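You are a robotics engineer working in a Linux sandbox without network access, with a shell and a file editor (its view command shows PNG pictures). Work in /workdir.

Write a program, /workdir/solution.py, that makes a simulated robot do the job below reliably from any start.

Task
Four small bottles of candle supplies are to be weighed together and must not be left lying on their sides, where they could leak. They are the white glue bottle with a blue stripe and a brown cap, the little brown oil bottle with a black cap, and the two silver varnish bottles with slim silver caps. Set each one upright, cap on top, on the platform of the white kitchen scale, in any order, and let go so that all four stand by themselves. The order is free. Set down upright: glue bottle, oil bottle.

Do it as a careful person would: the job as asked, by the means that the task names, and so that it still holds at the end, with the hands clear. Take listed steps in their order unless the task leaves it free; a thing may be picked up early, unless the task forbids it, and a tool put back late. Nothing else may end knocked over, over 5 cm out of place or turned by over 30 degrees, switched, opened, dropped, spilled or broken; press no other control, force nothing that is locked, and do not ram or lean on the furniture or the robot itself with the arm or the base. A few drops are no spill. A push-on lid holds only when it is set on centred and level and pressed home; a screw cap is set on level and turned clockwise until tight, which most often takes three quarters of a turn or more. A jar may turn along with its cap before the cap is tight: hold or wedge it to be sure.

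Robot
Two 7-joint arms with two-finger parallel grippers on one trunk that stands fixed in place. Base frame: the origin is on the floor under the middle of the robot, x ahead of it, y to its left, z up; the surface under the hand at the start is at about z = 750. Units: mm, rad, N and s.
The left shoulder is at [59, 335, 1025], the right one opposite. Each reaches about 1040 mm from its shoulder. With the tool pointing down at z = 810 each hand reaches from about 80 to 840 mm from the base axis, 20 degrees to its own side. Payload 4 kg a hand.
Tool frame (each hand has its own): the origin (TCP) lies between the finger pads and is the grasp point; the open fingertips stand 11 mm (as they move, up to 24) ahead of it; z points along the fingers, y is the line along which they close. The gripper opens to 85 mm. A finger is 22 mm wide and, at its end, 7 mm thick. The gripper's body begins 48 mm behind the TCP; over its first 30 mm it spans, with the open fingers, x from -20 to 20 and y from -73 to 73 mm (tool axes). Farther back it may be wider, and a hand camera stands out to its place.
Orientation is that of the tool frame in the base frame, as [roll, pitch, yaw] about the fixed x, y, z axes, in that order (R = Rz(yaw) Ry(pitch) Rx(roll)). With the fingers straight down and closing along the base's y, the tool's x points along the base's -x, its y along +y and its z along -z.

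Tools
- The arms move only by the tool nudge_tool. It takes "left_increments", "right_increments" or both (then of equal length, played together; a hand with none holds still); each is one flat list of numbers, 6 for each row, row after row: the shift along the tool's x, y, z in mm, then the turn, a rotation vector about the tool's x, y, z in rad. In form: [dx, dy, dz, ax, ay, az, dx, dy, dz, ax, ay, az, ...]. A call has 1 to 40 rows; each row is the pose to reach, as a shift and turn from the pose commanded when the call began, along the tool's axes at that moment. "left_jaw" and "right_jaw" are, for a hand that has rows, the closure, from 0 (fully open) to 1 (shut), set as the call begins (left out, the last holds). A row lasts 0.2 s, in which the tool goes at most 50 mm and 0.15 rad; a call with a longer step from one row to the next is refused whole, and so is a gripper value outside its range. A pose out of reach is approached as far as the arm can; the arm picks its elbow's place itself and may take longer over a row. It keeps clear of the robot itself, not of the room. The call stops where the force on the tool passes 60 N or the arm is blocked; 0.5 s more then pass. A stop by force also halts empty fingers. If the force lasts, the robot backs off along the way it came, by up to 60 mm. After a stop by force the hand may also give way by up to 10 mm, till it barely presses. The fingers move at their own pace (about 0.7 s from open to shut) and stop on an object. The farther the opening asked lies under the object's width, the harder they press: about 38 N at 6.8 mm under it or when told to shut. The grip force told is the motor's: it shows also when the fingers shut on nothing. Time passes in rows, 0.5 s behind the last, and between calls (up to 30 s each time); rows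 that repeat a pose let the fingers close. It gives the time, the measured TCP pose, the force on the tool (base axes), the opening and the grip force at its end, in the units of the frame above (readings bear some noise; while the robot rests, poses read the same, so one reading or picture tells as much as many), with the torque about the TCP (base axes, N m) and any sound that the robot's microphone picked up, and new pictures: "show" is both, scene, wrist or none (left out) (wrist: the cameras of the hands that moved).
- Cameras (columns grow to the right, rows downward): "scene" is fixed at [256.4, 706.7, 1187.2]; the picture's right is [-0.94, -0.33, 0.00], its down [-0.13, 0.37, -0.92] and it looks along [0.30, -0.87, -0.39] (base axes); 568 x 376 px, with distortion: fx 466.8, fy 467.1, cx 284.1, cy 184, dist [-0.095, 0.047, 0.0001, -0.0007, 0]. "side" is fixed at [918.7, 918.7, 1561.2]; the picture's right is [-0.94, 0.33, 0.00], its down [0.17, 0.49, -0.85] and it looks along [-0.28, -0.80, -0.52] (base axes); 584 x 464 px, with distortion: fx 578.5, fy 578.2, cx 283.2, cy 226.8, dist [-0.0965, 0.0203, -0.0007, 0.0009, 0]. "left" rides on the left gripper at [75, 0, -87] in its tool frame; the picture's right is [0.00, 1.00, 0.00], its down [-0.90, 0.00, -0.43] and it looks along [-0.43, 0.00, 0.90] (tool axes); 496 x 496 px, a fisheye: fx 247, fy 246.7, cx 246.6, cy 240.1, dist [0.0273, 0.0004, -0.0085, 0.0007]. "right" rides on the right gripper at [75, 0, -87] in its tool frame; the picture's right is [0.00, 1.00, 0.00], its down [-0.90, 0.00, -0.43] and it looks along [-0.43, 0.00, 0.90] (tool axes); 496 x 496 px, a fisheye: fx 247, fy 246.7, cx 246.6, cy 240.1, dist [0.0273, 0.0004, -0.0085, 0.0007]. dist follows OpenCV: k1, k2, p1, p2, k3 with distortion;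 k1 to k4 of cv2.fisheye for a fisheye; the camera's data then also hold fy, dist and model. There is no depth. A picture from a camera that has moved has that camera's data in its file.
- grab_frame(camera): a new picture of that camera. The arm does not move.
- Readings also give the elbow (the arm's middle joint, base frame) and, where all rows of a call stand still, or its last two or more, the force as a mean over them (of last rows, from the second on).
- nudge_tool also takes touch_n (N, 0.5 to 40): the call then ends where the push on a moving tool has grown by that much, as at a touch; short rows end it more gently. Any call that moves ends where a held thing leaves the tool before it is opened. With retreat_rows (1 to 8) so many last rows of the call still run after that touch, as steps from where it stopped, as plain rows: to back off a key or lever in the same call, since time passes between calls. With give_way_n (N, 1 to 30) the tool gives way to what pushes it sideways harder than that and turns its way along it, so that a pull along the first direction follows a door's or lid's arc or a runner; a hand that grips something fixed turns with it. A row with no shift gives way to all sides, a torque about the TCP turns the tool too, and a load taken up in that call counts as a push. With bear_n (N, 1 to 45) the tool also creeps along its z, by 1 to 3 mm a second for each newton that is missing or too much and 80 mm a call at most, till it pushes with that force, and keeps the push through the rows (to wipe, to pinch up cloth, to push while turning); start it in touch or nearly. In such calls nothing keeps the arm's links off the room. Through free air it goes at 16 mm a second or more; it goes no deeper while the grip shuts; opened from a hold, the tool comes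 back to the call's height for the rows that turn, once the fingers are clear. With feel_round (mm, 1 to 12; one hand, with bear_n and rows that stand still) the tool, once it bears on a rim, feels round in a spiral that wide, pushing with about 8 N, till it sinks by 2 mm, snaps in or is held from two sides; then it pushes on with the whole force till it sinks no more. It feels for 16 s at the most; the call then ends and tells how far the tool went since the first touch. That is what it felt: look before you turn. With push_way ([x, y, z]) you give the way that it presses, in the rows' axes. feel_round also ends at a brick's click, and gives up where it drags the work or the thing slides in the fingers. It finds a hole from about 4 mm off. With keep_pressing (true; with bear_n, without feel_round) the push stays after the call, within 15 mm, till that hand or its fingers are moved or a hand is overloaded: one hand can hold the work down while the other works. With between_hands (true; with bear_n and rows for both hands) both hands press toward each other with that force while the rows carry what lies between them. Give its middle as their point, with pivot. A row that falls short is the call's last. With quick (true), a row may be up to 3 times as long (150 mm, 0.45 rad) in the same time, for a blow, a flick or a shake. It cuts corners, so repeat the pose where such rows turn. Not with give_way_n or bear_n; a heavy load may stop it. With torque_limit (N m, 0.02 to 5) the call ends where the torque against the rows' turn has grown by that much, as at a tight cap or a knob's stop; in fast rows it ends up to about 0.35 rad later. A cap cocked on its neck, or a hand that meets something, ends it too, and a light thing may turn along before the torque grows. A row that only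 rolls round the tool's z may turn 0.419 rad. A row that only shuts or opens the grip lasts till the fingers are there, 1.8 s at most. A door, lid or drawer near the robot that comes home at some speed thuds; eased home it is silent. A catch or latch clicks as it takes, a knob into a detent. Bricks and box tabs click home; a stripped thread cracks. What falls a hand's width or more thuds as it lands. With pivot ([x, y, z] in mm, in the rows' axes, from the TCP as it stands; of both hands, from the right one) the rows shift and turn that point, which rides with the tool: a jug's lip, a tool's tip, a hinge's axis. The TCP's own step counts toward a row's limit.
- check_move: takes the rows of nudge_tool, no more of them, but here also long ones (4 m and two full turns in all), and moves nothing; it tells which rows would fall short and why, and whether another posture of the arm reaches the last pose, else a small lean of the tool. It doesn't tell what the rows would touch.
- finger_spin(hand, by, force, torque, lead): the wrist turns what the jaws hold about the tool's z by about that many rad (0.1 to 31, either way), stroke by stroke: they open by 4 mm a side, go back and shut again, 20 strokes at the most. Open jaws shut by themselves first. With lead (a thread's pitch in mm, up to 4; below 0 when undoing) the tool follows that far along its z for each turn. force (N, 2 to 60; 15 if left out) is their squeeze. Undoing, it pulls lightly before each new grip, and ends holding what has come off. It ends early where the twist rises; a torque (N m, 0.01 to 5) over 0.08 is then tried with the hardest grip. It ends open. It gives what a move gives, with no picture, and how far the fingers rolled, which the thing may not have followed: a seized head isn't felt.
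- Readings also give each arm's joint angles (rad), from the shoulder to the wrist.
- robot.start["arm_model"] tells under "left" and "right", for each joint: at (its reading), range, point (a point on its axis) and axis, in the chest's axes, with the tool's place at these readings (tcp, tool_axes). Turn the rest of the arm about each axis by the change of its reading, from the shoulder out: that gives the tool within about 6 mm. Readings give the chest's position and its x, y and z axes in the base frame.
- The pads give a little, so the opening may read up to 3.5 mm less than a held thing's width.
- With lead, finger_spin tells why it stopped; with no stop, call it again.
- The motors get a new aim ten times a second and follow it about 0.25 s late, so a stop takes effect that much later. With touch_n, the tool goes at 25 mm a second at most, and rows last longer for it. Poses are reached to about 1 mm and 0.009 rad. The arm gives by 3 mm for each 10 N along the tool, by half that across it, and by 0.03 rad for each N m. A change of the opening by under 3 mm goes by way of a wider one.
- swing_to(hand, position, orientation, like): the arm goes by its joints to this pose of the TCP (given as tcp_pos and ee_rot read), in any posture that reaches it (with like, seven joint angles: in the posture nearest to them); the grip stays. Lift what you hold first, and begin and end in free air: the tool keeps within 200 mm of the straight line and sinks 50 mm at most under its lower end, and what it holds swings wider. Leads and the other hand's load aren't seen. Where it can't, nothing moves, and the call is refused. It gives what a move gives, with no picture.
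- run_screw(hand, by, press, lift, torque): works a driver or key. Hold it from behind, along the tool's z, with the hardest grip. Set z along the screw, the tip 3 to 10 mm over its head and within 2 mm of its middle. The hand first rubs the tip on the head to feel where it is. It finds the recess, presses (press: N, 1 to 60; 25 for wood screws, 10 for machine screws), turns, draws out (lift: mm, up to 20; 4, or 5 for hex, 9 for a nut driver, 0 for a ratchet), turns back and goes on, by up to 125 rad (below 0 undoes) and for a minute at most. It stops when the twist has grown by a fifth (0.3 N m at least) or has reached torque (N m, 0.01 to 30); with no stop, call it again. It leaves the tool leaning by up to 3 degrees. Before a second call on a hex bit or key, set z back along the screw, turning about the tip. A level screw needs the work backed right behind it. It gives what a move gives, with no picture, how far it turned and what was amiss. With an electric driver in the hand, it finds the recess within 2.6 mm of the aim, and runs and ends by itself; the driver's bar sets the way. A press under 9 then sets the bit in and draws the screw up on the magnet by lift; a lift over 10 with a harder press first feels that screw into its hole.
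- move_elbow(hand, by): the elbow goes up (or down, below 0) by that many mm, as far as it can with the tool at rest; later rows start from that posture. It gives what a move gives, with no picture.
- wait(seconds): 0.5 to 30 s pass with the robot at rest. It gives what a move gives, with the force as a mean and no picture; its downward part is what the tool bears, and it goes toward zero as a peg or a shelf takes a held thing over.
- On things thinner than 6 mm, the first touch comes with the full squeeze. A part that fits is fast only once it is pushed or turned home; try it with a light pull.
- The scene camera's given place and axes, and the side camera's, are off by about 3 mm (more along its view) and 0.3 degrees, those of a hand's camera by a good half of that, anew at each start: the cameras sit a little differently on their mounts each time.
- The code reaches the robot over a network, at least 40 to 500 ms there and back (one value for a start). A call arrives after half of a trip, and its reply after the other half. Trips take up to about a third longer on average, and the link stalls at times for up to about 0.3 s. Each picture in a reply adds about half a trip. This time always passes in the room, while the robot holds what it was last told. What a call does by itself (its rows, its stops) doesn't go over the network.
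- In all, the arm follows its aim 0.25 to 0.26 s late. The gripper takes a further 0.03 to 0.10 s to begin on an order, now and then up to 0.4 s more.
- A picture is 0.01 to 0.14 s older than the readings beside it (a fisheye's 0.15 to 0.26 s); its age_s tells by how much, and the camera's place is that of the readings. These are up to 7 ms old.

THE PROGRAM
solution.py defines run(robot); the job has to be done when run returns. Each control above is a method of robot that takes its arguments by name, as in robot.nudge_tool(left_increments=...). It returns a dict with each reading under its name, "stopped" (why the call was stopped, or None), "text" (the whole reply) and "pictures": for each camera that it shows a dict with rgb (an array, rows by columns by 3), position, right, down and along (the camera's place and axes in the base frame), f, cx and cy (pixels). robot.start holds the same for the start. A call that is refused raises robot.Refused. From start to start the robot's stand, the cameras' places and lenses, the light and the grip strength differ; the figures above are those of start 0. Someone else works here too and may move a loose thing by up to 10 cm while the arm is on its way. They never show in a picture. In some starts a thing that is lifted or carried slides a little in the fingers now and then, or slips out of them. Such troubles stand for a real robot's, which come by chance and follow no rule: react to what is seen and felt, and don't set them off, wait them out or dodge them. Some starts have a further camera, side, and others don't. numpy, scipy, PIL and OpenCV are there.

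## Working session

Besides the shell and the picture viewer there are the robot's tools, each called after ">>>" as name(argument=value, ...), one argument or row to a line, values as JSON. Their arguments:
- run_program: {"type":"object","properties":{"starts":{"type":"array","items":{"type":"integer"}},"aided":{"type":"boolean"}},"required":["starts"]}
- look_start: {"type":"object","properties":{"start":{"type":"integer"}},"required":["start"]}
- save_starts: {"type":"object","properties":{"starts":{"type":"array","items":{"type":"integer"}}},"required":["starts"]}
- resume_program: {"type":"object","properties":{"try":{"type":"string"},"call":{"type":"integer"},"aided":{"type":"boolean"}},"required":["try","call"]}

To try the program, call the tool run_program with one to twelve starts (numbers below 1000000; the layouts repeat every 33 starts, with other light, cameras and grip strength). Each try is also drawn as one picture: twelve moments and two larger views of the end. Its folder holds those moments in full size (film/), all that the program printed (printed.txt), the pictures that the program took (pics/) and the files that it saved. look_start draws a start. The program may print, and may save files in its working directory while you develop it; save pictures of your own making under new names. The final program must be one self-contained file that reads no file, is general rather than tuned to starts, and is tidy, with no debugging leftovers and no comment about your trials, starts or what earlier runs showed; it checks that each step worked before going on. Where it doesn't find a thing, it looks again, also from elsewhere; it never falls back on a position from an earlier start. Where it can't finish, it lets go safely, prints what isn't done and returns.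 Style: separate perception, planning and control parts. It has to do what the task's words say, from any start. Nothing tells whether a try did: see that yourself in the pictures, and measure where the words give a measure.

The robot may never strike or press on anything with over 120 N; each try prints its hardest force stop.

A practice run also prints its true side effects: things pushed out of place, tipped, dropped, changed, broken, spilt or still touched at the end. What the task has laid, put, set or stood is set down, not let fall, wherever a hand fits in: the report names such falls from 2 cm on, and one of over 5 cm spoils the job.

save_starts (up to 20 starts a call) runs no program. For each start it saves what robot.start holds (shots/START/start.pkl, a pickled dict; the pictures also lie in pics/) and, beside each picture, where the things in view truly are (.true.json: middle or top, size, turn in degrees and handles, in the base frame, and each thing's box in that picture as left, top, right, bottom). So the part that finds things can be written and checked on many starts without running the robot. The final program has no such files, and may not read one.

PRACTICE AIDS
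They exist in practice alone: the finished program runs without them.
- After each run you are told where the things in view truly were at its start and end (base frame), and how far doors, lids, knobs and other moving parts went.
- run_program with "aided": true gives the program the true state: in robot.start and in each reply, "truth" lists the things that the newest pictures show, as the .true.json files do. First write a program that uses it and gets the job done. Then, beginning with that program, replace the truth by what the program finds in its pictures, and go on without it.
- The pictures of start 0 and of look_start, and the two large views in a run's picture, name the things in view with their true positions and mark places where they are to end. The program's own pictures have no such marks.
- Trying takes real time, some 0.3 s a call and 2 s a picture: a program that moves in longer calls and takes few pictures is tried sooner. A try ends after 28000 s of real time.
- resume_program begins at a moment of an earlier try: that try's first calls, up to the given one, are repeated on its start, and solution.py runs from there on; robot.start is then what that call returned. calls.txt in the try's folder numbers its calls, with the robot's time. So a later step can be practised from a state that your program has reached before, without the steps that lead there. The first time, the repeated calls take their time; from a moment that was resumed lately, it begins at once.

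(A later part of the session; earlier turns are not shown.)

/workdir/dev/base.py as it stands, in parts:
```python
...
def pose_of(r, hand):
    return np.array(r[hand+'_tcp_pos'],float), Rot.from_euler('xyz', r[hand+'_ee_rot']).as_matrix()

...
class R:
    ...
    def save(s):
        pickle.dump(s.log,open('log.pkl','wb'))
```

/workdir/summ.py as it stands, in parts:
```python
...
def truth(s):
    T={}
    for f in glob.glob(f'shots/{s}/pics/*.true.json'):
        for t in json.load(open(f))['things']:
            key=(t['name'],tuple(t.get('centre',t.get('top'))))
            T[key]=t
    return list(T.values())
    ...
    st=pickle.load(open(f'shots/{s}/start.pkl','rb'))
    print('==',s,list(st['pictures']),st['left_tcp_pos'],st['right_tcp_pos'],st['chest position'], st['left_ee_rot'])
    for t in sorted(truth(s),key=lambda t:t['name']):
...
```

View /tmp/a.png

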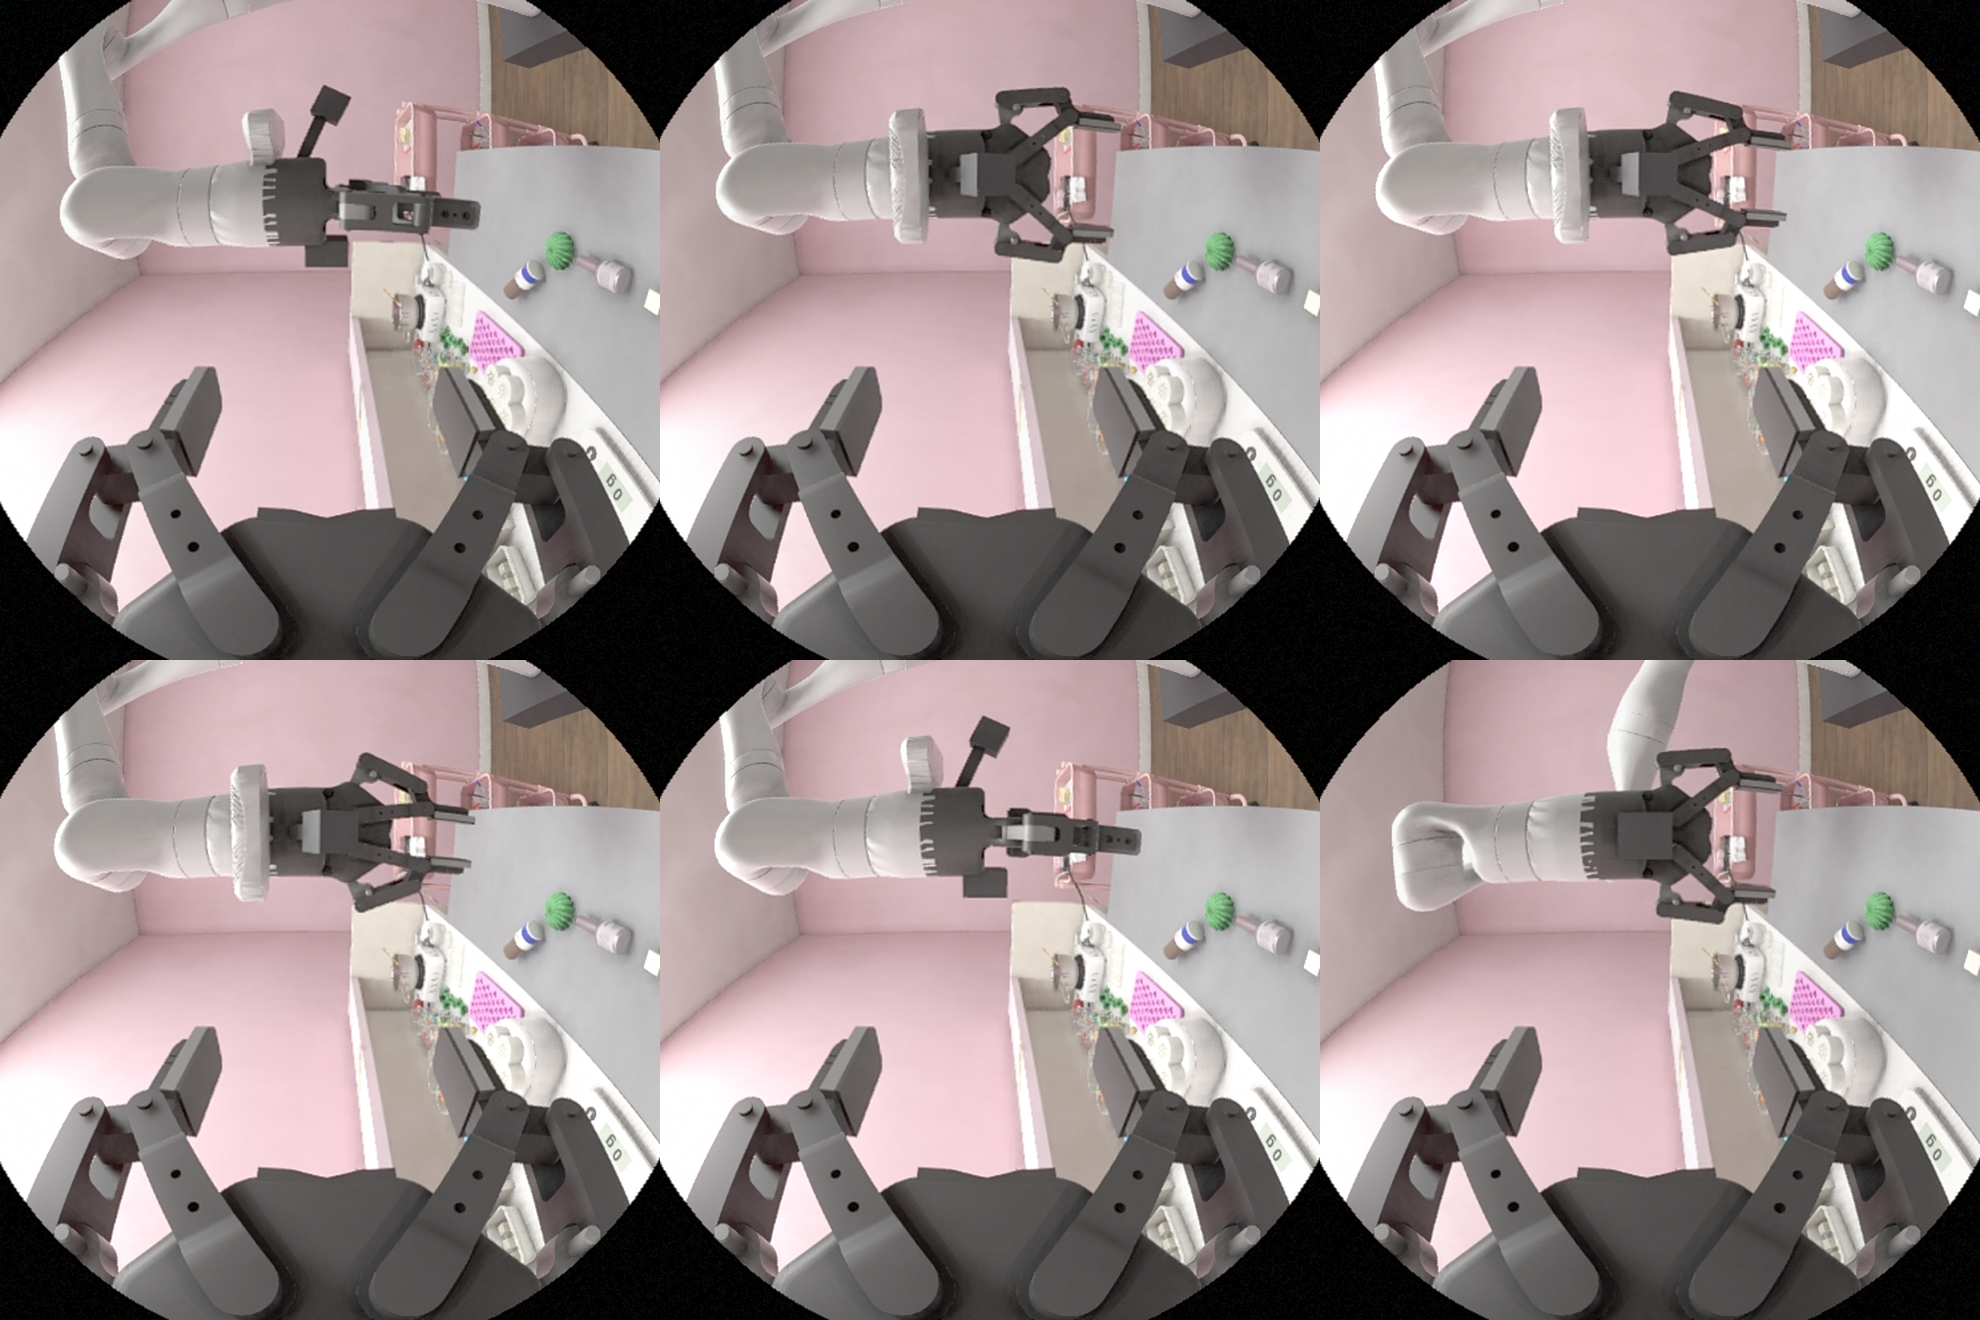

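```bash
cd /workdir; cat > dev/cam.py <<'EOF'
import numpy as np, cv2
def project(pic,P):
    P=np.asarray(P,float); d=P-np.asarray(pic['position'])
    x=d@np.asarray(pic['right']); y=d@np.asarray(pic['down']); z=d@np.asarray(pic['along'])
    k=pic['dist']
    if pic['model']=='fisheye':
        r=np.hypot(x,y)+1e-9; t=np.arctan2(r,z); t2=t*t
        s=t*(1+t2*(k[0]+t2*(k[1]+t2*(k[2]+t2*k[3]))))/r
        u,v=x*s,y*s
    else:
        a,b=x/z,y/z; r2=a*a+b*b; s=1+r2*(k[0]+r2*(k[1]+r2*k[4]))
        u=a*s+2*k[2]*a*b+k[3]*(r2+2*a*a); v=b*s+k[2]*(r2+2*b*b)+2*k[3]*a*b
    return np.stack([pic['f']*u+pic['cx'],pic['fy']*v+pic['cy']],-1)
def plane(pic,o,e1,e2,r1,r2,res,grid=None,gamma=1.0):
    a=np.arange(r1[0],r1[1],res); b=np.arange(r2[0],r2[1],res)
    P=np.asarray(o,float)+a[None,:,None]*np.asarray(e1,float)+b[:,None,None]*np.asarray(e2,float)
    uv=project(pic,P).astype(np.float32)
    im=cv2.remap(pic['rgb'],uv[...,0],uv[...,1],cv2.INTER_CUBIC)
    im=(255*(im/255.)**gamma).astype(np.uint8)
    if grid:
        ov=im.copy()
        for t in np.arange(np.ceil(r1[0]/grid)*grid,r1[1],grid):
            c=int(round((t-r1[0])/res)); cv2.line(ov,(c,0),(c,im.shape[0]),(255,0,0),1); cv2.putText(im,str(int(t)),(c+1,10),0,0.35,(0,0,255))
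        for t in np.arange(np.ceil(r2[0]/grid)*grid,r2[1],grid):
            c=int(round((t-r2[0])/res)); cv2.line(ov,(0,c),(im.shape[1],c),(255,0,0),1); cv2.putText(im,str(int(t)),(0,c-1),0,0.35,(0,0,255))
        im=cv2.addWeighted(im,0.75,ov,0.25,0)
    return im
EOF
python3 - <<'EOF'
import sys; sys.path.insert(0,'dev')
from cam import *; from base import *
from PIL import Image
L=pickle.load(open('runs/003_start0/log.pkl','rb'))
ims=[]
for i,ax in ((5,0),(1,1),(2,1),(3,1)):
    tag,cam,r,last=L[i]; p,Rm=pose_of(last,'right')
    ims.append(plane(r['pictures'][cam],p,Rm[:,2],Rm[:,ax],(-220,40),(-100,100),0.33,20,0.6))
Image.fromarray(np.vstack([np.hstack(ims[:2]),np.hstack(ims[2:])])).save('/tmp/a.png')
W=Image.new('RGB',(3*660,2*660))
for j,(tag,cam,r,last) in enumerate(L[7:]):
    im=Image.fromarray(r['pictures'][cam]['rgb']).resize((660,660),Image.LANCZOS)
    W.paste(im,((j%3)*660,(j//3)*660))
W.save('/tmp/b.png')
EOF
```

```text
(no output)
```

View /tmp/a.png

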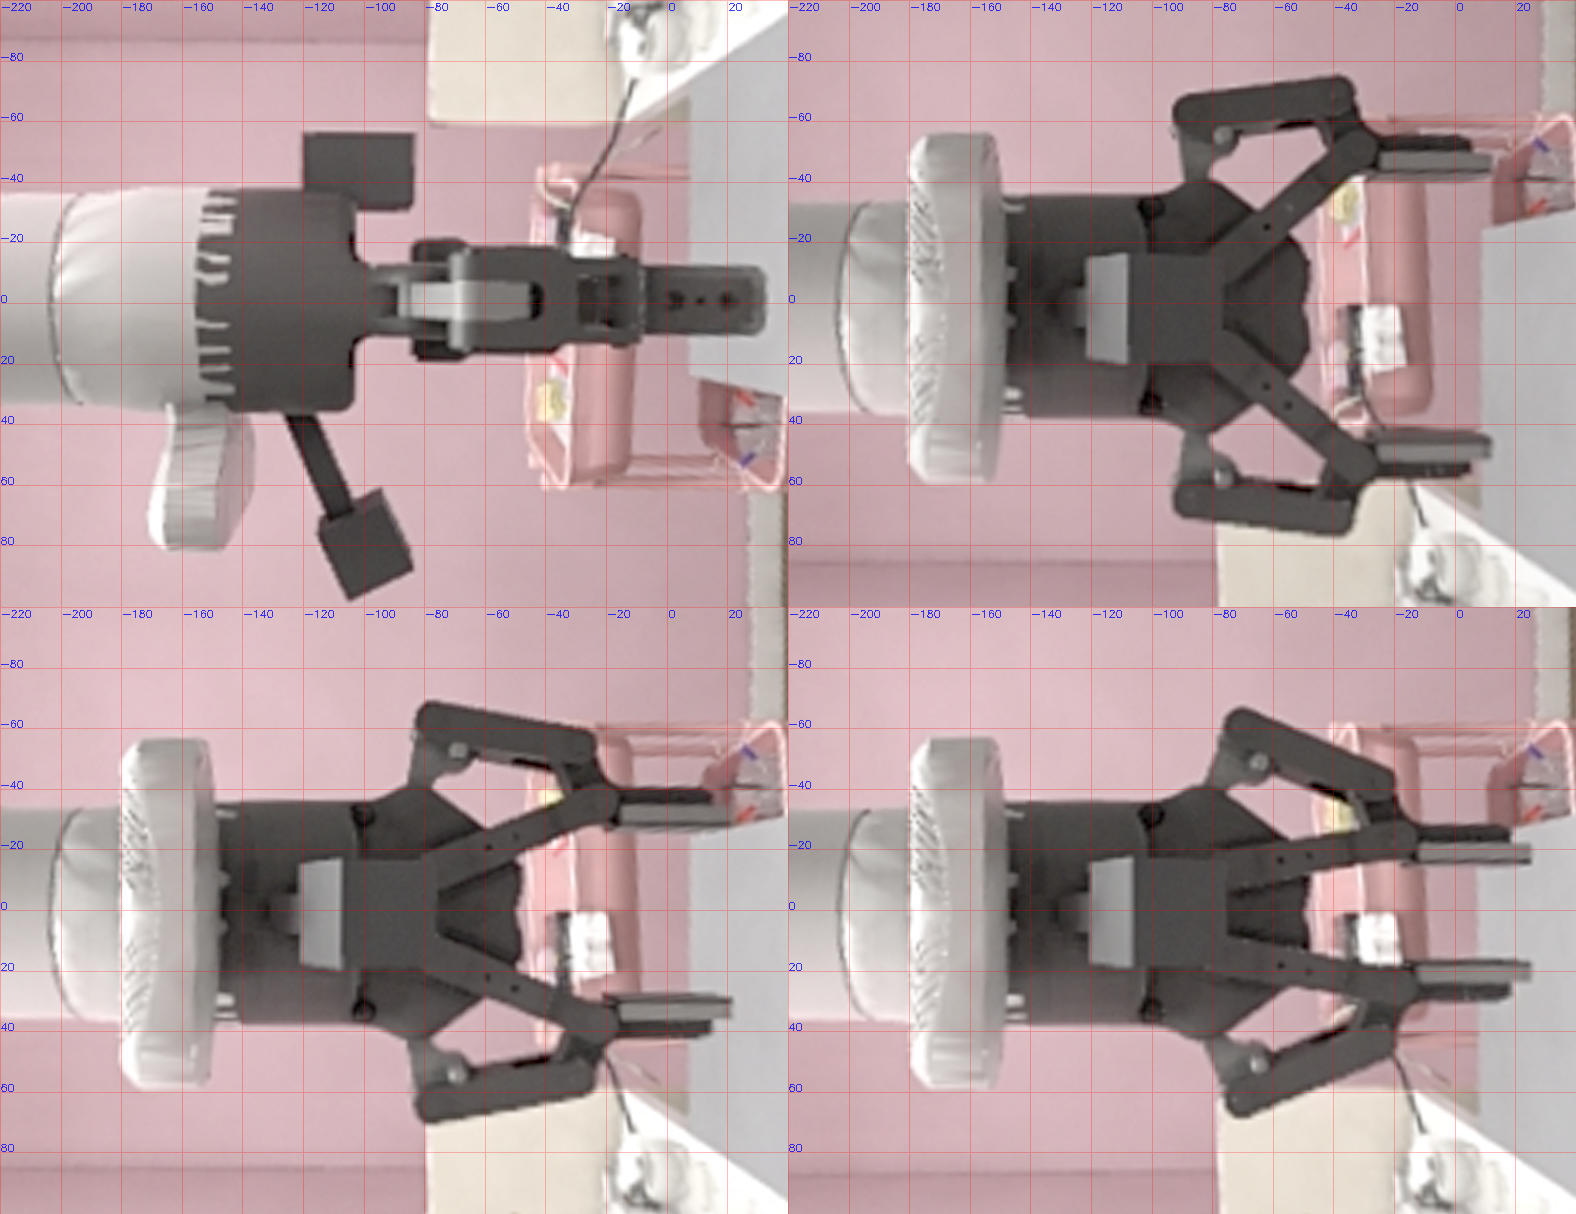

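View /tmp/b.png

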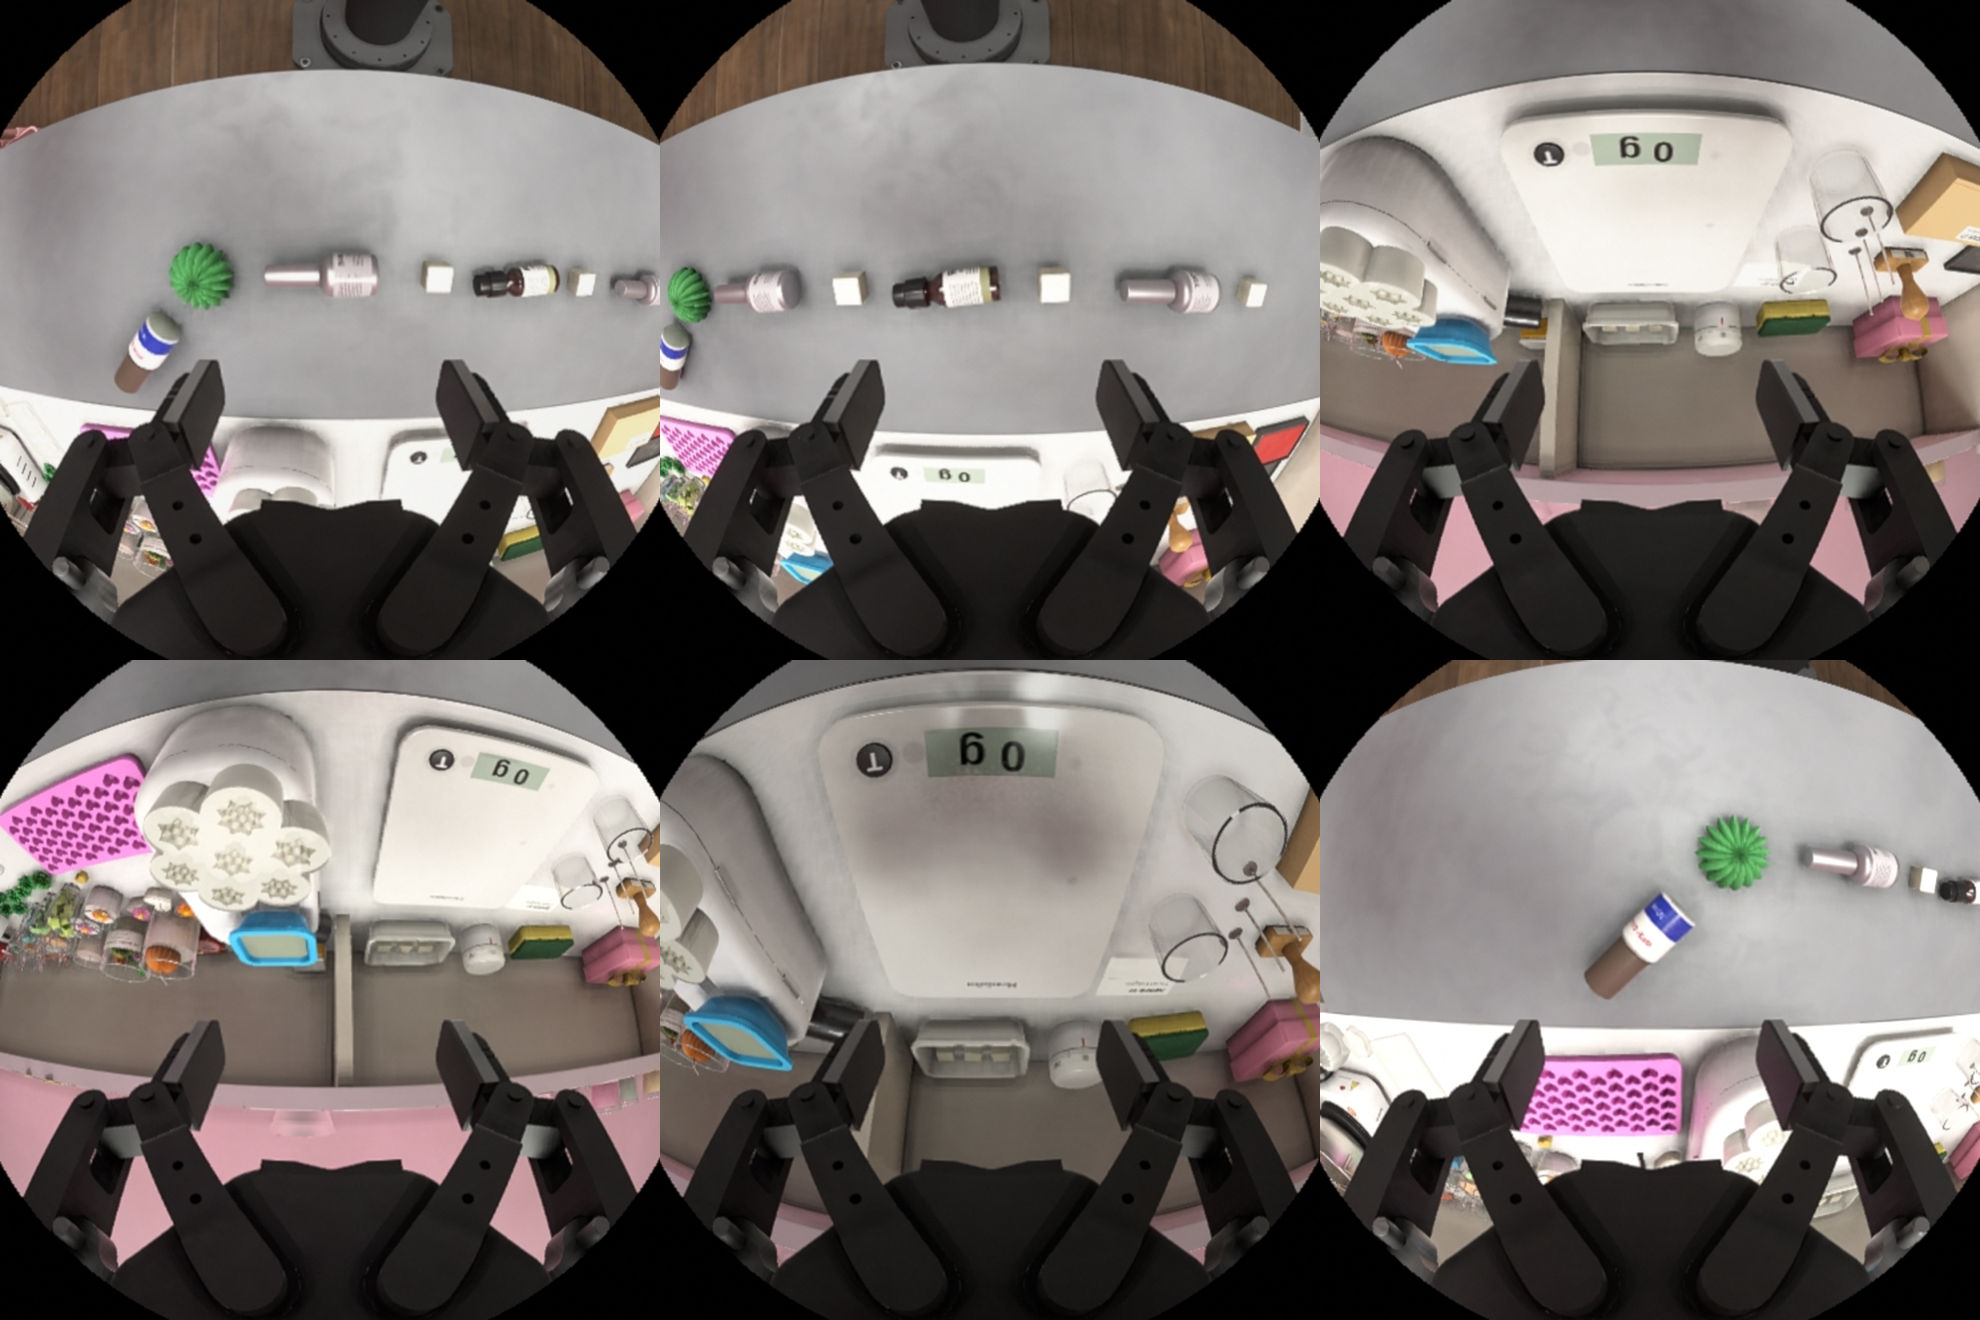

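```bash
cd /workdir; cat > dev/e2.py <<'EOF'
import numpy as np, cv2, pickle
from scipy.spatial.transform import Rotation as Rot
UP=np.array([0,0,1.])
def pose_of(r, hand):
    return np.array(r[hand+'_tcp_pos'],float), Rot.from_euler('xyz', r[hand+'_ee_rot']).as_matrix()
def frame(z, x):
    z=np.array(z,float); z/=np.linalg.norm(z); x=np.array(x,float); x-=z*(x@z); x/=np.linalg.norm(x)
    return np.column_stack([x,np.cross(z,x),z])
class R:
    def __init__(s, robot):
        s.robot=robot; s.last=robot.start; s.log=[]; s.truth={}; s.note(robot.start)
        s.log.append(('start',robot.start['pictures'],{k:v for k,v in robot.start.items() if k!='pictures'},dict(s.truth)))
    def note(s,r):
        for t in r.get('truth',[]):
            n=t['name']
            if 'cube' in n or 'wick'==n[-4:] or 'glass' in n: continue
            old=s.truth.get(n); s.truth[n]=t
            if old and ('bottle' in n or 'pan' in n or 'cactus' in n) and 'cap' not in n:
                a=np.array(old.get('centre',old.get('top'))); b=np.array(t.get('centre',t.get('top')))
                if np.linalg.norm(a-b)>2 and n!=getattr(s,'held',None): print('   MOVED',n,a,b,old['yaw'],t['yaw'],t.get('tilt'))
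    def move(s, hand, p, Rm, tag, step=30, rstep=0.12, hold=0, **kw):
        p0,R0=pose_of(s.last,hand)
        d=R0.T@(np.array(p)-p0); w=Rot.from_matrix(R0.T@Rm).as_rotvec()
        n=int(min(36,max(1,np.ceil(np.linalg.norm(d)/step),np.ceil(np.linalg.norm(w)/rstep))))
        rows=[]
        for i in list(range(1,n+1))+[n]*hold: rows+=list(d*i/n)+list(w*i/n)
        s.last=s.robot.nudge_tool(**{hand+'_increments':[float(x) for x in rows]},**kw)
        p1,R1=pose_of(s.last,hand); L=s.last
        print(tag,'t',L['time'],'err',np.round(p1-p,1),np.round(Rot.from_matrix(R1.T@Rm).magnitude(),3),L['stopped'],np.round(L[hand+'_joint angles'],1),'elb',int(L[hand+'_elbow'][2]),'w',L[hand+'_grip_width'],L[hand+'_finger_force'],L[hand+'_contact_force'],[(k,v) for k,v in L.items() if 'sound' in k or 'hear' in k])
        s.note(L)
        s.log.append((tag,L.get('pictures'),{k:v for k,v in L.items() if k!='pictures'},dict(s.truth)))
        return s.last
    def bottle(s,n):
        b=s.truth[n]; c=s.truth.get(n+' cap')
        if c is None: return None
        a=np.array(c['centre'])-np.array(b['centre']); a/=np.linalg.norm(a)
        return np.array(b['centre'])-a*b['size'][2]/2,a,b['size'][0]/2
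    def inhand(s,n):
        f,a,r=s.bottle(n); p,Rm=pose_of(s.last,'right')
        fl=Rm.T@(f-p); al=Rm.T@a
        print('      inhand',np.round(fl,1),np.round(np.degrees(np.arctan2(-al[2],-al[0])),1),np.round(np.degrees(al[1]),1),'tilt',s.truth[n]['tilt'])
        return fl,al
def run(robot):
    r=R(robot); H='right'; th=np.radians(47)
    D=frame([0,0,-1],[-1,0,0])
    r.move('left',[380,380,1080],D,'park',show='wrist')
    r.move(H,[600,-150,1000],D,'look',show='both',right_jaw=0.3)
    pan=np.array(r.truth['kitchen scale pan']['top'])
    slots=[(25,42,20),(25,-42,15),(-35,42,15),(-35,-42,10)]
    for n,slot in zip(['wick glue bottle','base coat bottle','rose oil bottle','top coat bottle'],slots):
        print('==',n)
        def grasp():
            f,a,rad=r.bottle(n); a=a*[1,1,0]; a/=np.linalg.norm(a)
            Rm=frame(-np.cos(th)*UP-np.sin(th)*a,UP)
            p=f+a*33; p[2]=750+27
            return p,Rm
        for k in range(3):
            p,Rm=grasp()
            r.move(H,p+UP*90,Rm,'hover '+n,show='wrist',right_jaw=0.3)
            if np.linalg.norm(grasp()[0]-p)>4: continue
            r.move(H,p+UP*35,Rm,'near '+n,show='wrist')
            if np.linalg.norm(grasp()[0]-p)<4: break
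        r.move(H,p,Rm,'down '+n,step=8,touch_n=6,show='wrist')
        r.held=n
        r.move(H,p,Rm,'close '+n,right_jaw=1,hold=3,show='wrist'); r.inhand(n)
        r.move(H,p+UP*55,Rm,'lift '+n,step=15,show='wrist'); r.inhand(n)
        if r.last[H+'_grip_width']<10: r.held=None; continue
        yaw=np.radians(slot[2]); h=np.array([np.cos(yaw),np.sin(yaw),0])
        Rp=frame(np.cos(th)*h-np.sin(th)*UP,-UP)
        mid=np.array([pan[0]-230,pan[1]+slot[1]-40,850])
        r.move(H,mid,Rp,'turn '+n,show='both'); fl,al=r.inhand(n)
        if r.last[H+'_grip_width']<10: r.held=None; continue
        goal=pan+[slot[0],slot[1],0]-Rp@fl
        r.move(H,goal+UP*25,Rp,'over '+n,show='wrist'); fl,al=r.inhand(n)
        if r.last[H+'_grip_width']<10: r.held=None; continue
        r.move(H,goal-UP*8,Rp,'set '+n,step=2,touch_n=3,show='wrist'); r.inhand(n)
        p,_=pose_of(r.last,H)
        print('      foot',r.bottle(n)[0]-pan)
        r.move(H,p,Rp,'open '+n,right_jaw=0.35,hold=3,show='wrist'); r.held=None
        r.move(H,p-Rp[:,2]*80,Rp,'back '+n,step=15,show='wrist')
        print('      foot',r.bottle(n)[0]-pan,r.truth[n]['tilt'])
        r.move(H,mid+UP*40,Rp,'out '+n,show='wrist')
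    pickle.dump(r.log,open('log.pkl','wb'))
    print('END')
EOF
cp dev/e2.py solution.py
```

```text
(no output)
```

>>> run_program(
  starts=[1],
  aided=true,
)

```text
start 1: the program ran to its end; ended at 108 s after 46 calls; force stops 0; side effects: none; picture: runs/004_start1/film.png
truly, at the start (base frame, mm): wick glue bottle middle [604.0, -323.0, 766.0], turned -135.0 degrees; kitchen scale pan top [843.0, -25.0, 768.0], turned -90.0 degrees; rose oil bottle middle [550.0, -9.0, 762.0], turned 11.0 degrees; top coat bottle middle [550.0, 161.0, 765.0], turned -90.0 degrees; base coat bottle middle [548.0, -158.0, 765.0], turned -14.0 degrees; top coat bottle cap middle [550.0, 121.0, 766.0], turned -90.0 degrees; soy wax cube middle [550.0, 232.0, 759.0], turned -90.0 degrees; base coat bottle cap middle [548.0, -198.0, 766.0], turned -14.0 degrees; soy wax cube middle [549.0, 53.0, 759.0], turned -86.0 degrees; soy wax cube middle [550.0, -90.0, 759.0], turned -90.0 degrees; green wax cactus middle [550.0, -270.0, 764.0], turned -90.0 degrees; rose oil bottle cap middle [555.0, -45.0, 761.0], turned 11.0 degrees; seven-cup succulent mould middle [761.0, -213.0, 836.0], turned -80.0 degrees
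truly, at the end (base frame, mm): wick glue bottle middle [870.0, 18.0, 789.0], turned -25.0 degrees; kitchen scale pan top [843.0, -25.0, 768.0], turned -90.0 degrees; rose oil bottle middle [805.0, 17.0, 793.0], turned 38.0 degrees; top coat bottle middle [808.0, -68.0, 788.0], turned 6.0 degrees; base coat bottle middle [866.0, -66.0, 788.0], turned 24.0 degrees; soy wax cube middle [550.0, -90.0, 759.0], turned -90.0 degrees; kitchen scale tare button middle [739.0, -80.0, 769.0], slid to -0.0 (shut 0.0, open 2.0); seven-cup succulent mould middle [761.0, -213.0, 836.0], turned -80.0 degrees; top coat bottle cap middle [808.0, -68.0, 828.0], turned 6.0 degrees; soy wax cube middle [549.0, 53.0, 759.0], turned -86.0 degrees; green wax cactus middle [550.0, -270.0, 764.0], turned -90.0 degrees; rose oil bottle cap middle [805.0, 17.0, 830.0], turned 38.0 degrees; tool case lid middle [823.0, -225.0, 815.0], turned to -0.0 degrees (shut 0.0, open 100.0); kitchen scale middle [825.0, -25.0, 759.0], turned -90.0 degrees; base coat bottle cap middle [866.0, -66.0, 828.0], turned 24.0 degrees; white tool case middle [823.0, -225.0, 778.0], turned -90.0 degrees
truly, parts that move: kitchen scale tare button slides from 0 (shut) to 2 (open) mm: -0 at the start, -0 to -0 on the way, -0 at the end; tool case lid turns from 0 (shut) to 100 (open) degrees: -0 at the start, -0 to -0 on the way, -0 at the end; dial turns from 0 (shut) to 355 (open) degrees: 0 at the start, 0 to 0 on the way, 0 at the end
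-0.5 33.7] 35.5 0.4 tilt 11
      foot [-37.76466174  41.63866807   1.49602534]
open rose oil bottle t 78.6 err [-0.1  0.2 -0.1] 0.007 None [ 0.5  1.1 -0.   1.2  0.9  0.2  2.1] elb 1233 w 55.4 0.0 [0.3, -0.1, -0.6] []
back rose oil bottle t 80.4 err [-0.5  0.6 -0.8] 0.003 None [0.6 0.9 0.1 1.4 0.9 0.2 2. ] elb 1300 w 55.4 0.0 [0.0, 0.3, -0.7] []
      foot [-38.  42.   0.] 0
out rose oil bottle t 82.2 err [ 0.4 -1.1  0.9] 0.004 None [ 1.   0.7  0.6  1.9  0.9 -0.1  1.8] elb 1353 w 55.4 0.0 [0.0, 0.2, 0.0] []
== top coat bottle
hover top coat bottle t 86.7 err [-0.3  0.6 -1.8] 0.008 None [ 0.1  1.  -0.7  1.4 -0.4  0.5  1.5] elb 1255 w 59.5 0.1 [-0.3, -0.6, 0.2] []
near top coat bottle t 87.7 err [0.8 1.4 1.2] 0.006 None [ 0.1  1.1 -0.7  1.4 -0.4  0.4  1.6] elb 1212 w 59.5 0.1 [0.0, 0.6, -0.3] []
down top coat bottle t 89.8 err [-1.6 -1.6 -0.2] 0.006 None [ 0.1  1.2 -0.7  1.4 -0.4  0.3  1.6] elb 1188 w 59.5 0.0 [0.8, -0.7, -0.5] []
close top coat bottle t 91.2 err [ 0.2 -0.6  0.4] 0.004 None [ 0.1  1.2 -0.7  1.4 -0.4  0.3  1.6] elb 1186 w 30.4 37.1 [0.0, 0.1, -0.3] []
      inhand [14.1 -0.2 32.7] 48.6 -0.0 tilt 88
lift top coat bottle t 92.6 err [-0.3 -0.2 -0.6] 0.002 None [ 0.1  1.1 -0.7  1.4 -0.4  0.4  1.6] elb 1234 w 30.4 37.3 [0.1, -0.5, -0.6] []
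      inhand [13.9  0.3 32.4] 48.6 -0.0 tilt 88
turn top coat bottle t 97.1 err [-1.2  0.8  2.1] 0.006 None [ 1.   0.8  0.7  2.1  0.6 -0.3  2. ] elb 1330 w 30.4 37.1 [0.1, 0.2, -0.8] []
      inhand [15.   0.5 32. ] 48.2 0.0 tilt 2
over top coat bottle t 99.3 err [ 0.3  0.1 -1. ] 0.003 None [0.4 1.  0.1 1.4 0.9 0.1 2. ] elb 1264 w 30.4 36.5 [0.4, 0.1, -0.6] []
      inhand [15.2  0.4 32.4] 48.3 0.1 tilt 2
set top coat bottle t 102.8 err [ 0.5 -0.2  8.3] 0.006 stopped in row 14 (right hand): the force on the tool changed by as much as was asked; the commanded pose now lies on the row's line, as far along as the tool got [0.5 1.  0.1 1.4 0.9 0.1 2. ] elb 1250 w 30.4 37.2 [-0.1, 0.0, 0.7] []
      inhand [14.8 -0.3 31.8] 48.8 0.2 tilt 1
      foot [-34.47453168 -43.           0.50673567]
open top coat bottle t 104.2 err [ 0.2  0.7 -0.2] 0.005 None [0.5 1.  0.1 1.4 0.9 0.1 2. ] elb 1250 w 55.8 0.1 [1.1, 0.0, 0.3] []
back top coat bottle t 106.0 err [-1.9 -1.   0.9] 0.004 None [0.6 0.8 0.2 1.6 0.9 0.  1.9] elb 1311 w 55.8 0.1 [0.6, -0.5, -0.1] []
      foot [-35.  -43.   -0.5] 0
out top coat bottle t 107.6 err [0.8 0.8 0.5] 0.004 None [ 1.   0.6  0.7  2.   0.8 -0.2  1.9] elb 1360 w 55.8 0.0 [-0.6, -0.1, -0.3] []
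END
```

```bash
cd /workdir; cut -c1-200 runs/*_start1/printed.txt
```

```text
park t 3.1 err [-0.6  0.8  1.1] 0.003 None [-1.3  0.2 -1.4  1.7  0.2  1.4  3.1] elb 1438 w 85.4 0.0 [-0.4, -0.3, -0.5] []
look t 5.3 err [-0.5  1.4 -1.1] 0.002 None [ 0.1  0.7 -0.6  1.   0.4  1.5  2.6] elb 1341 w 59.3 0.1 [0.6, 0.6, -0.4] []
== wick glue bottle
hover wick glue bottle t 7.9 err [-1.3 16.1 12.4] 0.098 None [-0.3  1.3 -0.5  0.4 -0.   2.   2.4] elb 1131 w 59.3 0.2 [1.0, -0.1, -0.9] []
near wick glue bottle t 9.3 err [-2.8  0.  -1.8] 0.008 None [-0.3  1.5 -0.5  0.3 -0.   2.   2.4] elb 1071 w 59.3 0.1 [0.0, 0.0, -0.1] []
down wick glue bottle t 10.6 err [-1.5 -0.1 20.8] 0.008 None [-0.3  1.5 -0.5  0.3 -0.   2.   2.4] elb 1061 w 59.3 0.1 [0.2, 0.1, 1.1] []
close wick glue bottle t 12.0 err [-0.5  0.6  5.3] 0.011 None [-0.3  1.5 -0.5  0.2 -0.   2.1  2.4] elb 1038 w 32.4 35.9 [-2.6, -0.2, 10.1] []
      inhand [ 9.8 -0.2 34.7] 47.4 -0.1 tilt 90
lift wick glue bottle t 13.4 err [ -1.5   2.7 -18.4] 0.006 None [-0.3  1.5 -0.5  0.3 -0.   2.1  2.4] elb 1069 w 32.4 35.9 [-0.2, 0.9, -0.8] []
      inhand [ 9.9 -0.2 34.7] 46.7 -0.0 tilt 90
turn wick glue bottle t 17.6 err [ 0.9 -0.1  0. ] 0.004 None [ 1.   0.7  0.5  1.9  0.6 -0.2  2.2] elb 1332 w 32.4 36.1 [0.7, 0.2, -1.5] []
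      inhand [10.6 -0.7 34.5] 44.1 0.2 tilt 3
over wick glue bottle t 20.8 err [-1.1 -1.   1.1] 0.002 None [ 0.3  1.1 -0.3  1.   0.8  0.4  2.5] elb 1199 w 32.4 36.2 [-0.9, -0.1, -0.2] []
      inhand [12.9 -0.3 37.3] 43.9 0.4 tilt 3
set wick glue bottle t 24.3 err [ 0.9  0.1 12.7] 0.002 stopped in row 14 (right hand): the force on the tool changed by as much as was asked; the commanded pose now lies on the row's line, as far alon
      inhand [13.3 -0.4 37.7] 44.0 0.3 tilt 3
      foot [26.00134935 42.50067467  0.52901094]
open wick glue bottle t 26.4 err [ 0.1 -1.5 -1.2] 0.002 None [ 0.3  1.2 -0.3  1.   0.8  0.3  2.5] elb 1186 w 55.2 0.0 [0.0, 0.6, 0.3] []
back wick glue bottle t 28.2 err [-0.6  1.1  0.4] 0.002 None [ 0.3  1.  -0.2  1.2  0.9  0.3  2.4] elb 1266 w 55.2 0.0 [-0.6, 1.0, 0.4] []
      foot [27.  43.  -0.5] 0
out wick glue bottle t 30.5 err [-0.2  0.   0.7] 0.007 None [ 0.9  0.6  0.5  1.9  0.8 -0.1  2. ] elb 1361 w 55.2 0.0 [-0.2, 0.8, -0.9] []
== base coat bottle
hover base coat bottle t 35.2 err [1.4 0.5 1.3] 0.003 None [-0.6  0.9 -0.8  1.7 -0.3  0.8  1.9] elb 1273 w 59.2 0.1 [-0.1, -0.8, -0.6] []
near base coat bottle t 36.3 err [ 0.  -0.1 -1.3] 0.005 None [-0.6  1.1 -0.7  1.7 -0.3  0.7  1.9] elb 1238 w 59.2 0.1 [0.1, -0.3, -0.2] []
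down base coat bottle t 38.2 err [-0.6  0.6  0.1] 0.006 None [-0.6  1.1 -0.7  1.7 -0.3  0.6  2. ] elb 1212 w 59.2 0.0 [0.1, -0.7, -0.3] []
close base coat bottle t 39.6 err [ 0.3 -0.9  0.4] 0.008 None [-0.6  1.1 -0.7  1.7 -0.3  0.6  2. ] elb 1213 w 29.9 36.6 [0.5, -0.2, 1.0] []
      inhand [13.8 -1.1 33.5] 48.2 1.8 tilt 88
lift base coat bottle t 41.1 err [ 0.4 -0.2  0.9] 0.005 None [-0.6  1.  -0.8  1.7 -0.3  0.7  1.9] elb 1253 w 29.9 36.8 [0.2, -0.3, -1.7] []
      inhand [13.6 -0.9 34.1] 48.2 1.3 tilt 88
turn base coat bottle t 45.5 err [-0.1 -0.4  0.6] 0.005 None [ 0.8  0.7  0.6  2.1  0.5 -0.3  2.3] elb 1343 w 29.9 36.8 [0.0, 1.2, -0.7] []
      inhand [ 8.4 -0.  30.5] 50.2 -0.4 tilt 2
over base coat bottle t 48.0 err [-0.1 -0.6 -0.2] 0.002 None [ 0.2  1.1 -0.2  1.1  0.8  0.3  2.4] elb 1225 w 29.9 36.6 [0.7, -0.3, -0.5] []
      inhand [ 8.6 -0.5 30.7] 49.7 0.8 tilt 3
set base coat bottle t 51.7 err [-0.5  1.6  8.8] 0.004 stopped in row 15 (right hand): the force on the tool changed by as much as was asked; the commanded pose now lies on the row's line, as far alon
      inhand [ 9.1 -0.5 30.3] 49.6 0.8 tilt 3
      foot [ 24.02372115 -41.           0.52557705]
open base coat bottle t 53.1 err [ 0.7 -0.4 -0.3] 0.004 None [ 0.3  1.1 -0.2  1.1  0.8  0.2  2.4] elb 1212 w 55.5 0.0 [0.1, 0.2, -0.4] []
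back base coat bottle t 54.9 err [ 0.3 -0.7  1. ] 0.008 None [ 0.3  0.9 -0.1  1.4  0.8  0.2  2.3] elb 1283 w 55.5 0.0 [0.2, 0.5, 0.1] []
      foot [ 23.  -41.   -0.5] 0
out base coat bottle t 57.0 err [-0.6 -0.5  0.9] 0.002 None [ 0.8  0.6  0.5  2.   0.7 -0.2  2.2] elb 1373 w 55.5 0.1 [0.5, -0.1, -0.6] []
== rose oil bottle
hover rose oil bottle t 61.5 err [ 0.6 -0.5 -2.9] 0.004 None [-0.2  1.  -0.7  1.5 -0.4  0.7  1.8] elb 1263 w 59.5 0.0 [0.0, 0.6, 0.1] []
near rose oil bottle t 62.6 err [-0.4  1.4  1.1] 0.003 None [-0.2  1.1 -0.7  1.5 -0.4  0.7  1.9] elb 1232 w 59.5 0.1 [0.0, -0.8, 0.7] []
down rose oil bottle t 64.6 err [-0.  -0.9 -0.1] 0.007 None [-0.2  1.1 -0.7  1.5 -0.4  0.6  1.9] elb 1203 w 59.5 0.0 [0.2, 0.1, 0.1] []
close rose oil bottle t 66.0 err [-0.2 -0.1 -0.4] 0.004 None [-0.2  1.1 -0.7  1.5 -0.4  0.6  1.9] elb 1200 w 22.4 37.1 [-0.6, -0.1, 0.3] []
      inhand [12.4  0.3 33.6] 45.4 -0.2 tilt 91
lift rose oil bottle t 67.5 err [1.1 1.1 1.7] 0.005 None [-0.2  1.  -0.7  1.5 -0.4  0.7  1.8] elb 1241 w 22.4 36.3 [0.6, 0.7, -0.4] []
      inhand [12.8 -0.4 34.4] 45.6 1.3 tilt 92
turn rose oil bottle t 71.9 err [-0.2 -0.8 -1.4] 0.006 None [ 1.1  0.8  0.6  1.9  0.7 -0.2  2. ] elb 1321 w 22.4 36.3 [0.4, 0.9, -0.6] []
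      inhand [12.9 -0.2 33.7] 42.1 0.1 tilt 5
over rose oil bottle t 73.9 err [-1.6 -1.1  0.1] 0.005 None [ 0.5  1.  -0.1  1.2  0.9  0.2  2.1] elb 1250 w 22.4 37.2 [-0.1, 0.0, -1.3] []
      inhand [17.1 -0.9 33.8] 38.7 1.2 tilt 8
set rose oil bottle t 77.2 err [ 1.   0.8 13.1] 0.005 stopped in row 13 (right hand): the force on the tool changed by as much as was asked; the commanded pose now lies on the row's line, as far along
      inhand [18.3 -0.5 33.7] 35.5 0.4 tilt 11
      foot [-37.76466174  41.63866807   1.49602534]
open rose oil bottle t 78.6 err [-0.1  0.2 -0.1] 0.007 None [ 0.5  1.1 -0.   1.2  0.9  0.2  2.1] elb 1233 w 55.4 0.0 [0.3, -0.1, -0.6] []
back rose oil bottle t 80.4 err [-0.5  0.6 -0.8] 0.003 None [0.6 0.9 0.1 1.4 0.9 0.2 2. ] elb 1300 w 55.4 0.0 [0.0, 0.3, -0.7] []
      foot [-38.  42.   0.] 0
out rose oil bottle t 82.2 err [ 0.4 -1.1  0.9] 0.004 None [ 1.   0.7  0.6  1.9  0.9 -0.1  1.8] elb 1353 w 55.4 0.0 [0.0, 0.2, 0.0] []
== top coat bottle
hover top coat bottle t 86.7 err [-0.3  0.6 -1.8] 0.008 None [ 0.1  1.  -0.7  1.4 -0.4  0.5  1.5] elb 1255 w 59.5 0.1 [-0.3, -0.6, 0.2] []
near top coat bottle t 87.7 err [0.8 1.4 1.2] 0.006 None [ 0.1  1.1 -0.7  1.4 -0.4  0.4  1.6] elb 1212 w 59.5 0.1 [0.0, 0.6, -0.3] []
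down top coat bottle t 89.8 err [-1.6 -1.6 -0.2] 0.006 None [ 0.1  1.2 -0.7  1.4 -0.4  0.3  1.6] elb 1188 w 59.5 0.0 [0.8, -0.7, -0.5] []
close top coat bottle t 91.2 err [ 0.2 -0.6  0.4] 0.004 None [ 0.1  1.2 -0.7  1.4 -0.4  0.3  1.6] elb 1186 w 30.4 37.1 [0.0, 0.1, -0.3] []
      inhand [14.1 -0.2 32.7] 48.6 -0.0 tilt 88
lift top coat bottle t 92.6 err [-0.3 -0.2 -0.6] 0.002 None [ 0.1  1.1 -0.7  1.4 -0.4  0.4  1.6] elb 1234 w 30.4 37.3 [0.1, -0.5, -0.6] []
      inhand [13.9  0.3 32.4] 48.6 -0.0 tilt 88
turn top coat bottle t 97.1 err [-1.2  0.8  2.1] 0.006 None [ 1.   0.8  0.7  2.1  0.6 -0.3  2. ] elb 1330 w 30.4 37.1 [0.1, 0.2, -0.8] []
      inhand [15.   0.5 32. ] 48.2 0.0 tilt 2
over top coat bottle t 99.3 err [ 0.3  0.1 -1. ] 0.003 None [0.4 1.  0.1 1.4 0.9 0.1 2. ] elb 1264 w 30.4 36.5 [0.4, 0.1, -0.6] []
      inhand [15.2  0.4 32.4] 48.3 0.1 tilt 2
set top coat bottle t 102.8 err [ 0.5 -0.2  8.3] 0.006 stopped in row 14 (right hand): the force on the tool changed by as much as was asked; the commanded pose now lies on the row's line, as far alon
      inhand [14.8 -0.3 31.8] 48.8 0.2 tilt 1
      foot [-34.47453168 -43.           0.50673567]
open top coat bottle t 104.2 err [ 0.2  0.7 -0.2] 0.005 None [0.5 1.  0.1 1.4 0.9 0.1 2. ] elb 1250 w 55.8 0.1 [1.1, 0.0, 0.3] []
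back top coat bottle t 106.0 err [-1.9 -1.   0.9] 0.004 None [0.6 0.8 0.2 1.6 0.9 0.  1.9] elb 1311 w 55.8 0.1 [0.6, -0.5, -0.1] []
      foot [-35.  -43.   -0.5] 0
out top coat bottle t 107.6 err [0.8 0.8 0.5] 0.004 None [ 1.   0.6  0.7  2.   0.8 -0.2  1.9] elb 1360 w 55.8 0.0 [-0.6, -0.1, -0.3] []
END
```

```bash
cd /workdir; python3 - <<'EOF'
s=open('dev/e2.py').read()
s=s.replace("        print('==',n)\n","        print('==',n); th=np.radians(38 if 'glue' in n else 47)\n")
s=s.replace("p=f+a*33; p[2]=750+27","p=f+a*(42 if 'glue' in n else 36); p[2]=750+27.5")
s=s.replace("r.move(H,p+UP*90,Rm,'hover '+n","r.move(H,p+UP*80,Rm,'hover '+n")
s=s.replace("L['stopped'],","str(L['stopped'])[:60],")
s=s.replace("    print('END')","    print('END'+' '*3000)")
s=s.replace("[(k,v) for k,v in L.items() if 'sound' in k or 'hear' in k]","[(k,v) for k,v in L.items() if k not in s.robot.start and k not in ('truth','pictures')]")
open('dev/e2.py','w').write(s)
EOF
cp dev/e2.py solution.py
```

```text
(no output)
```

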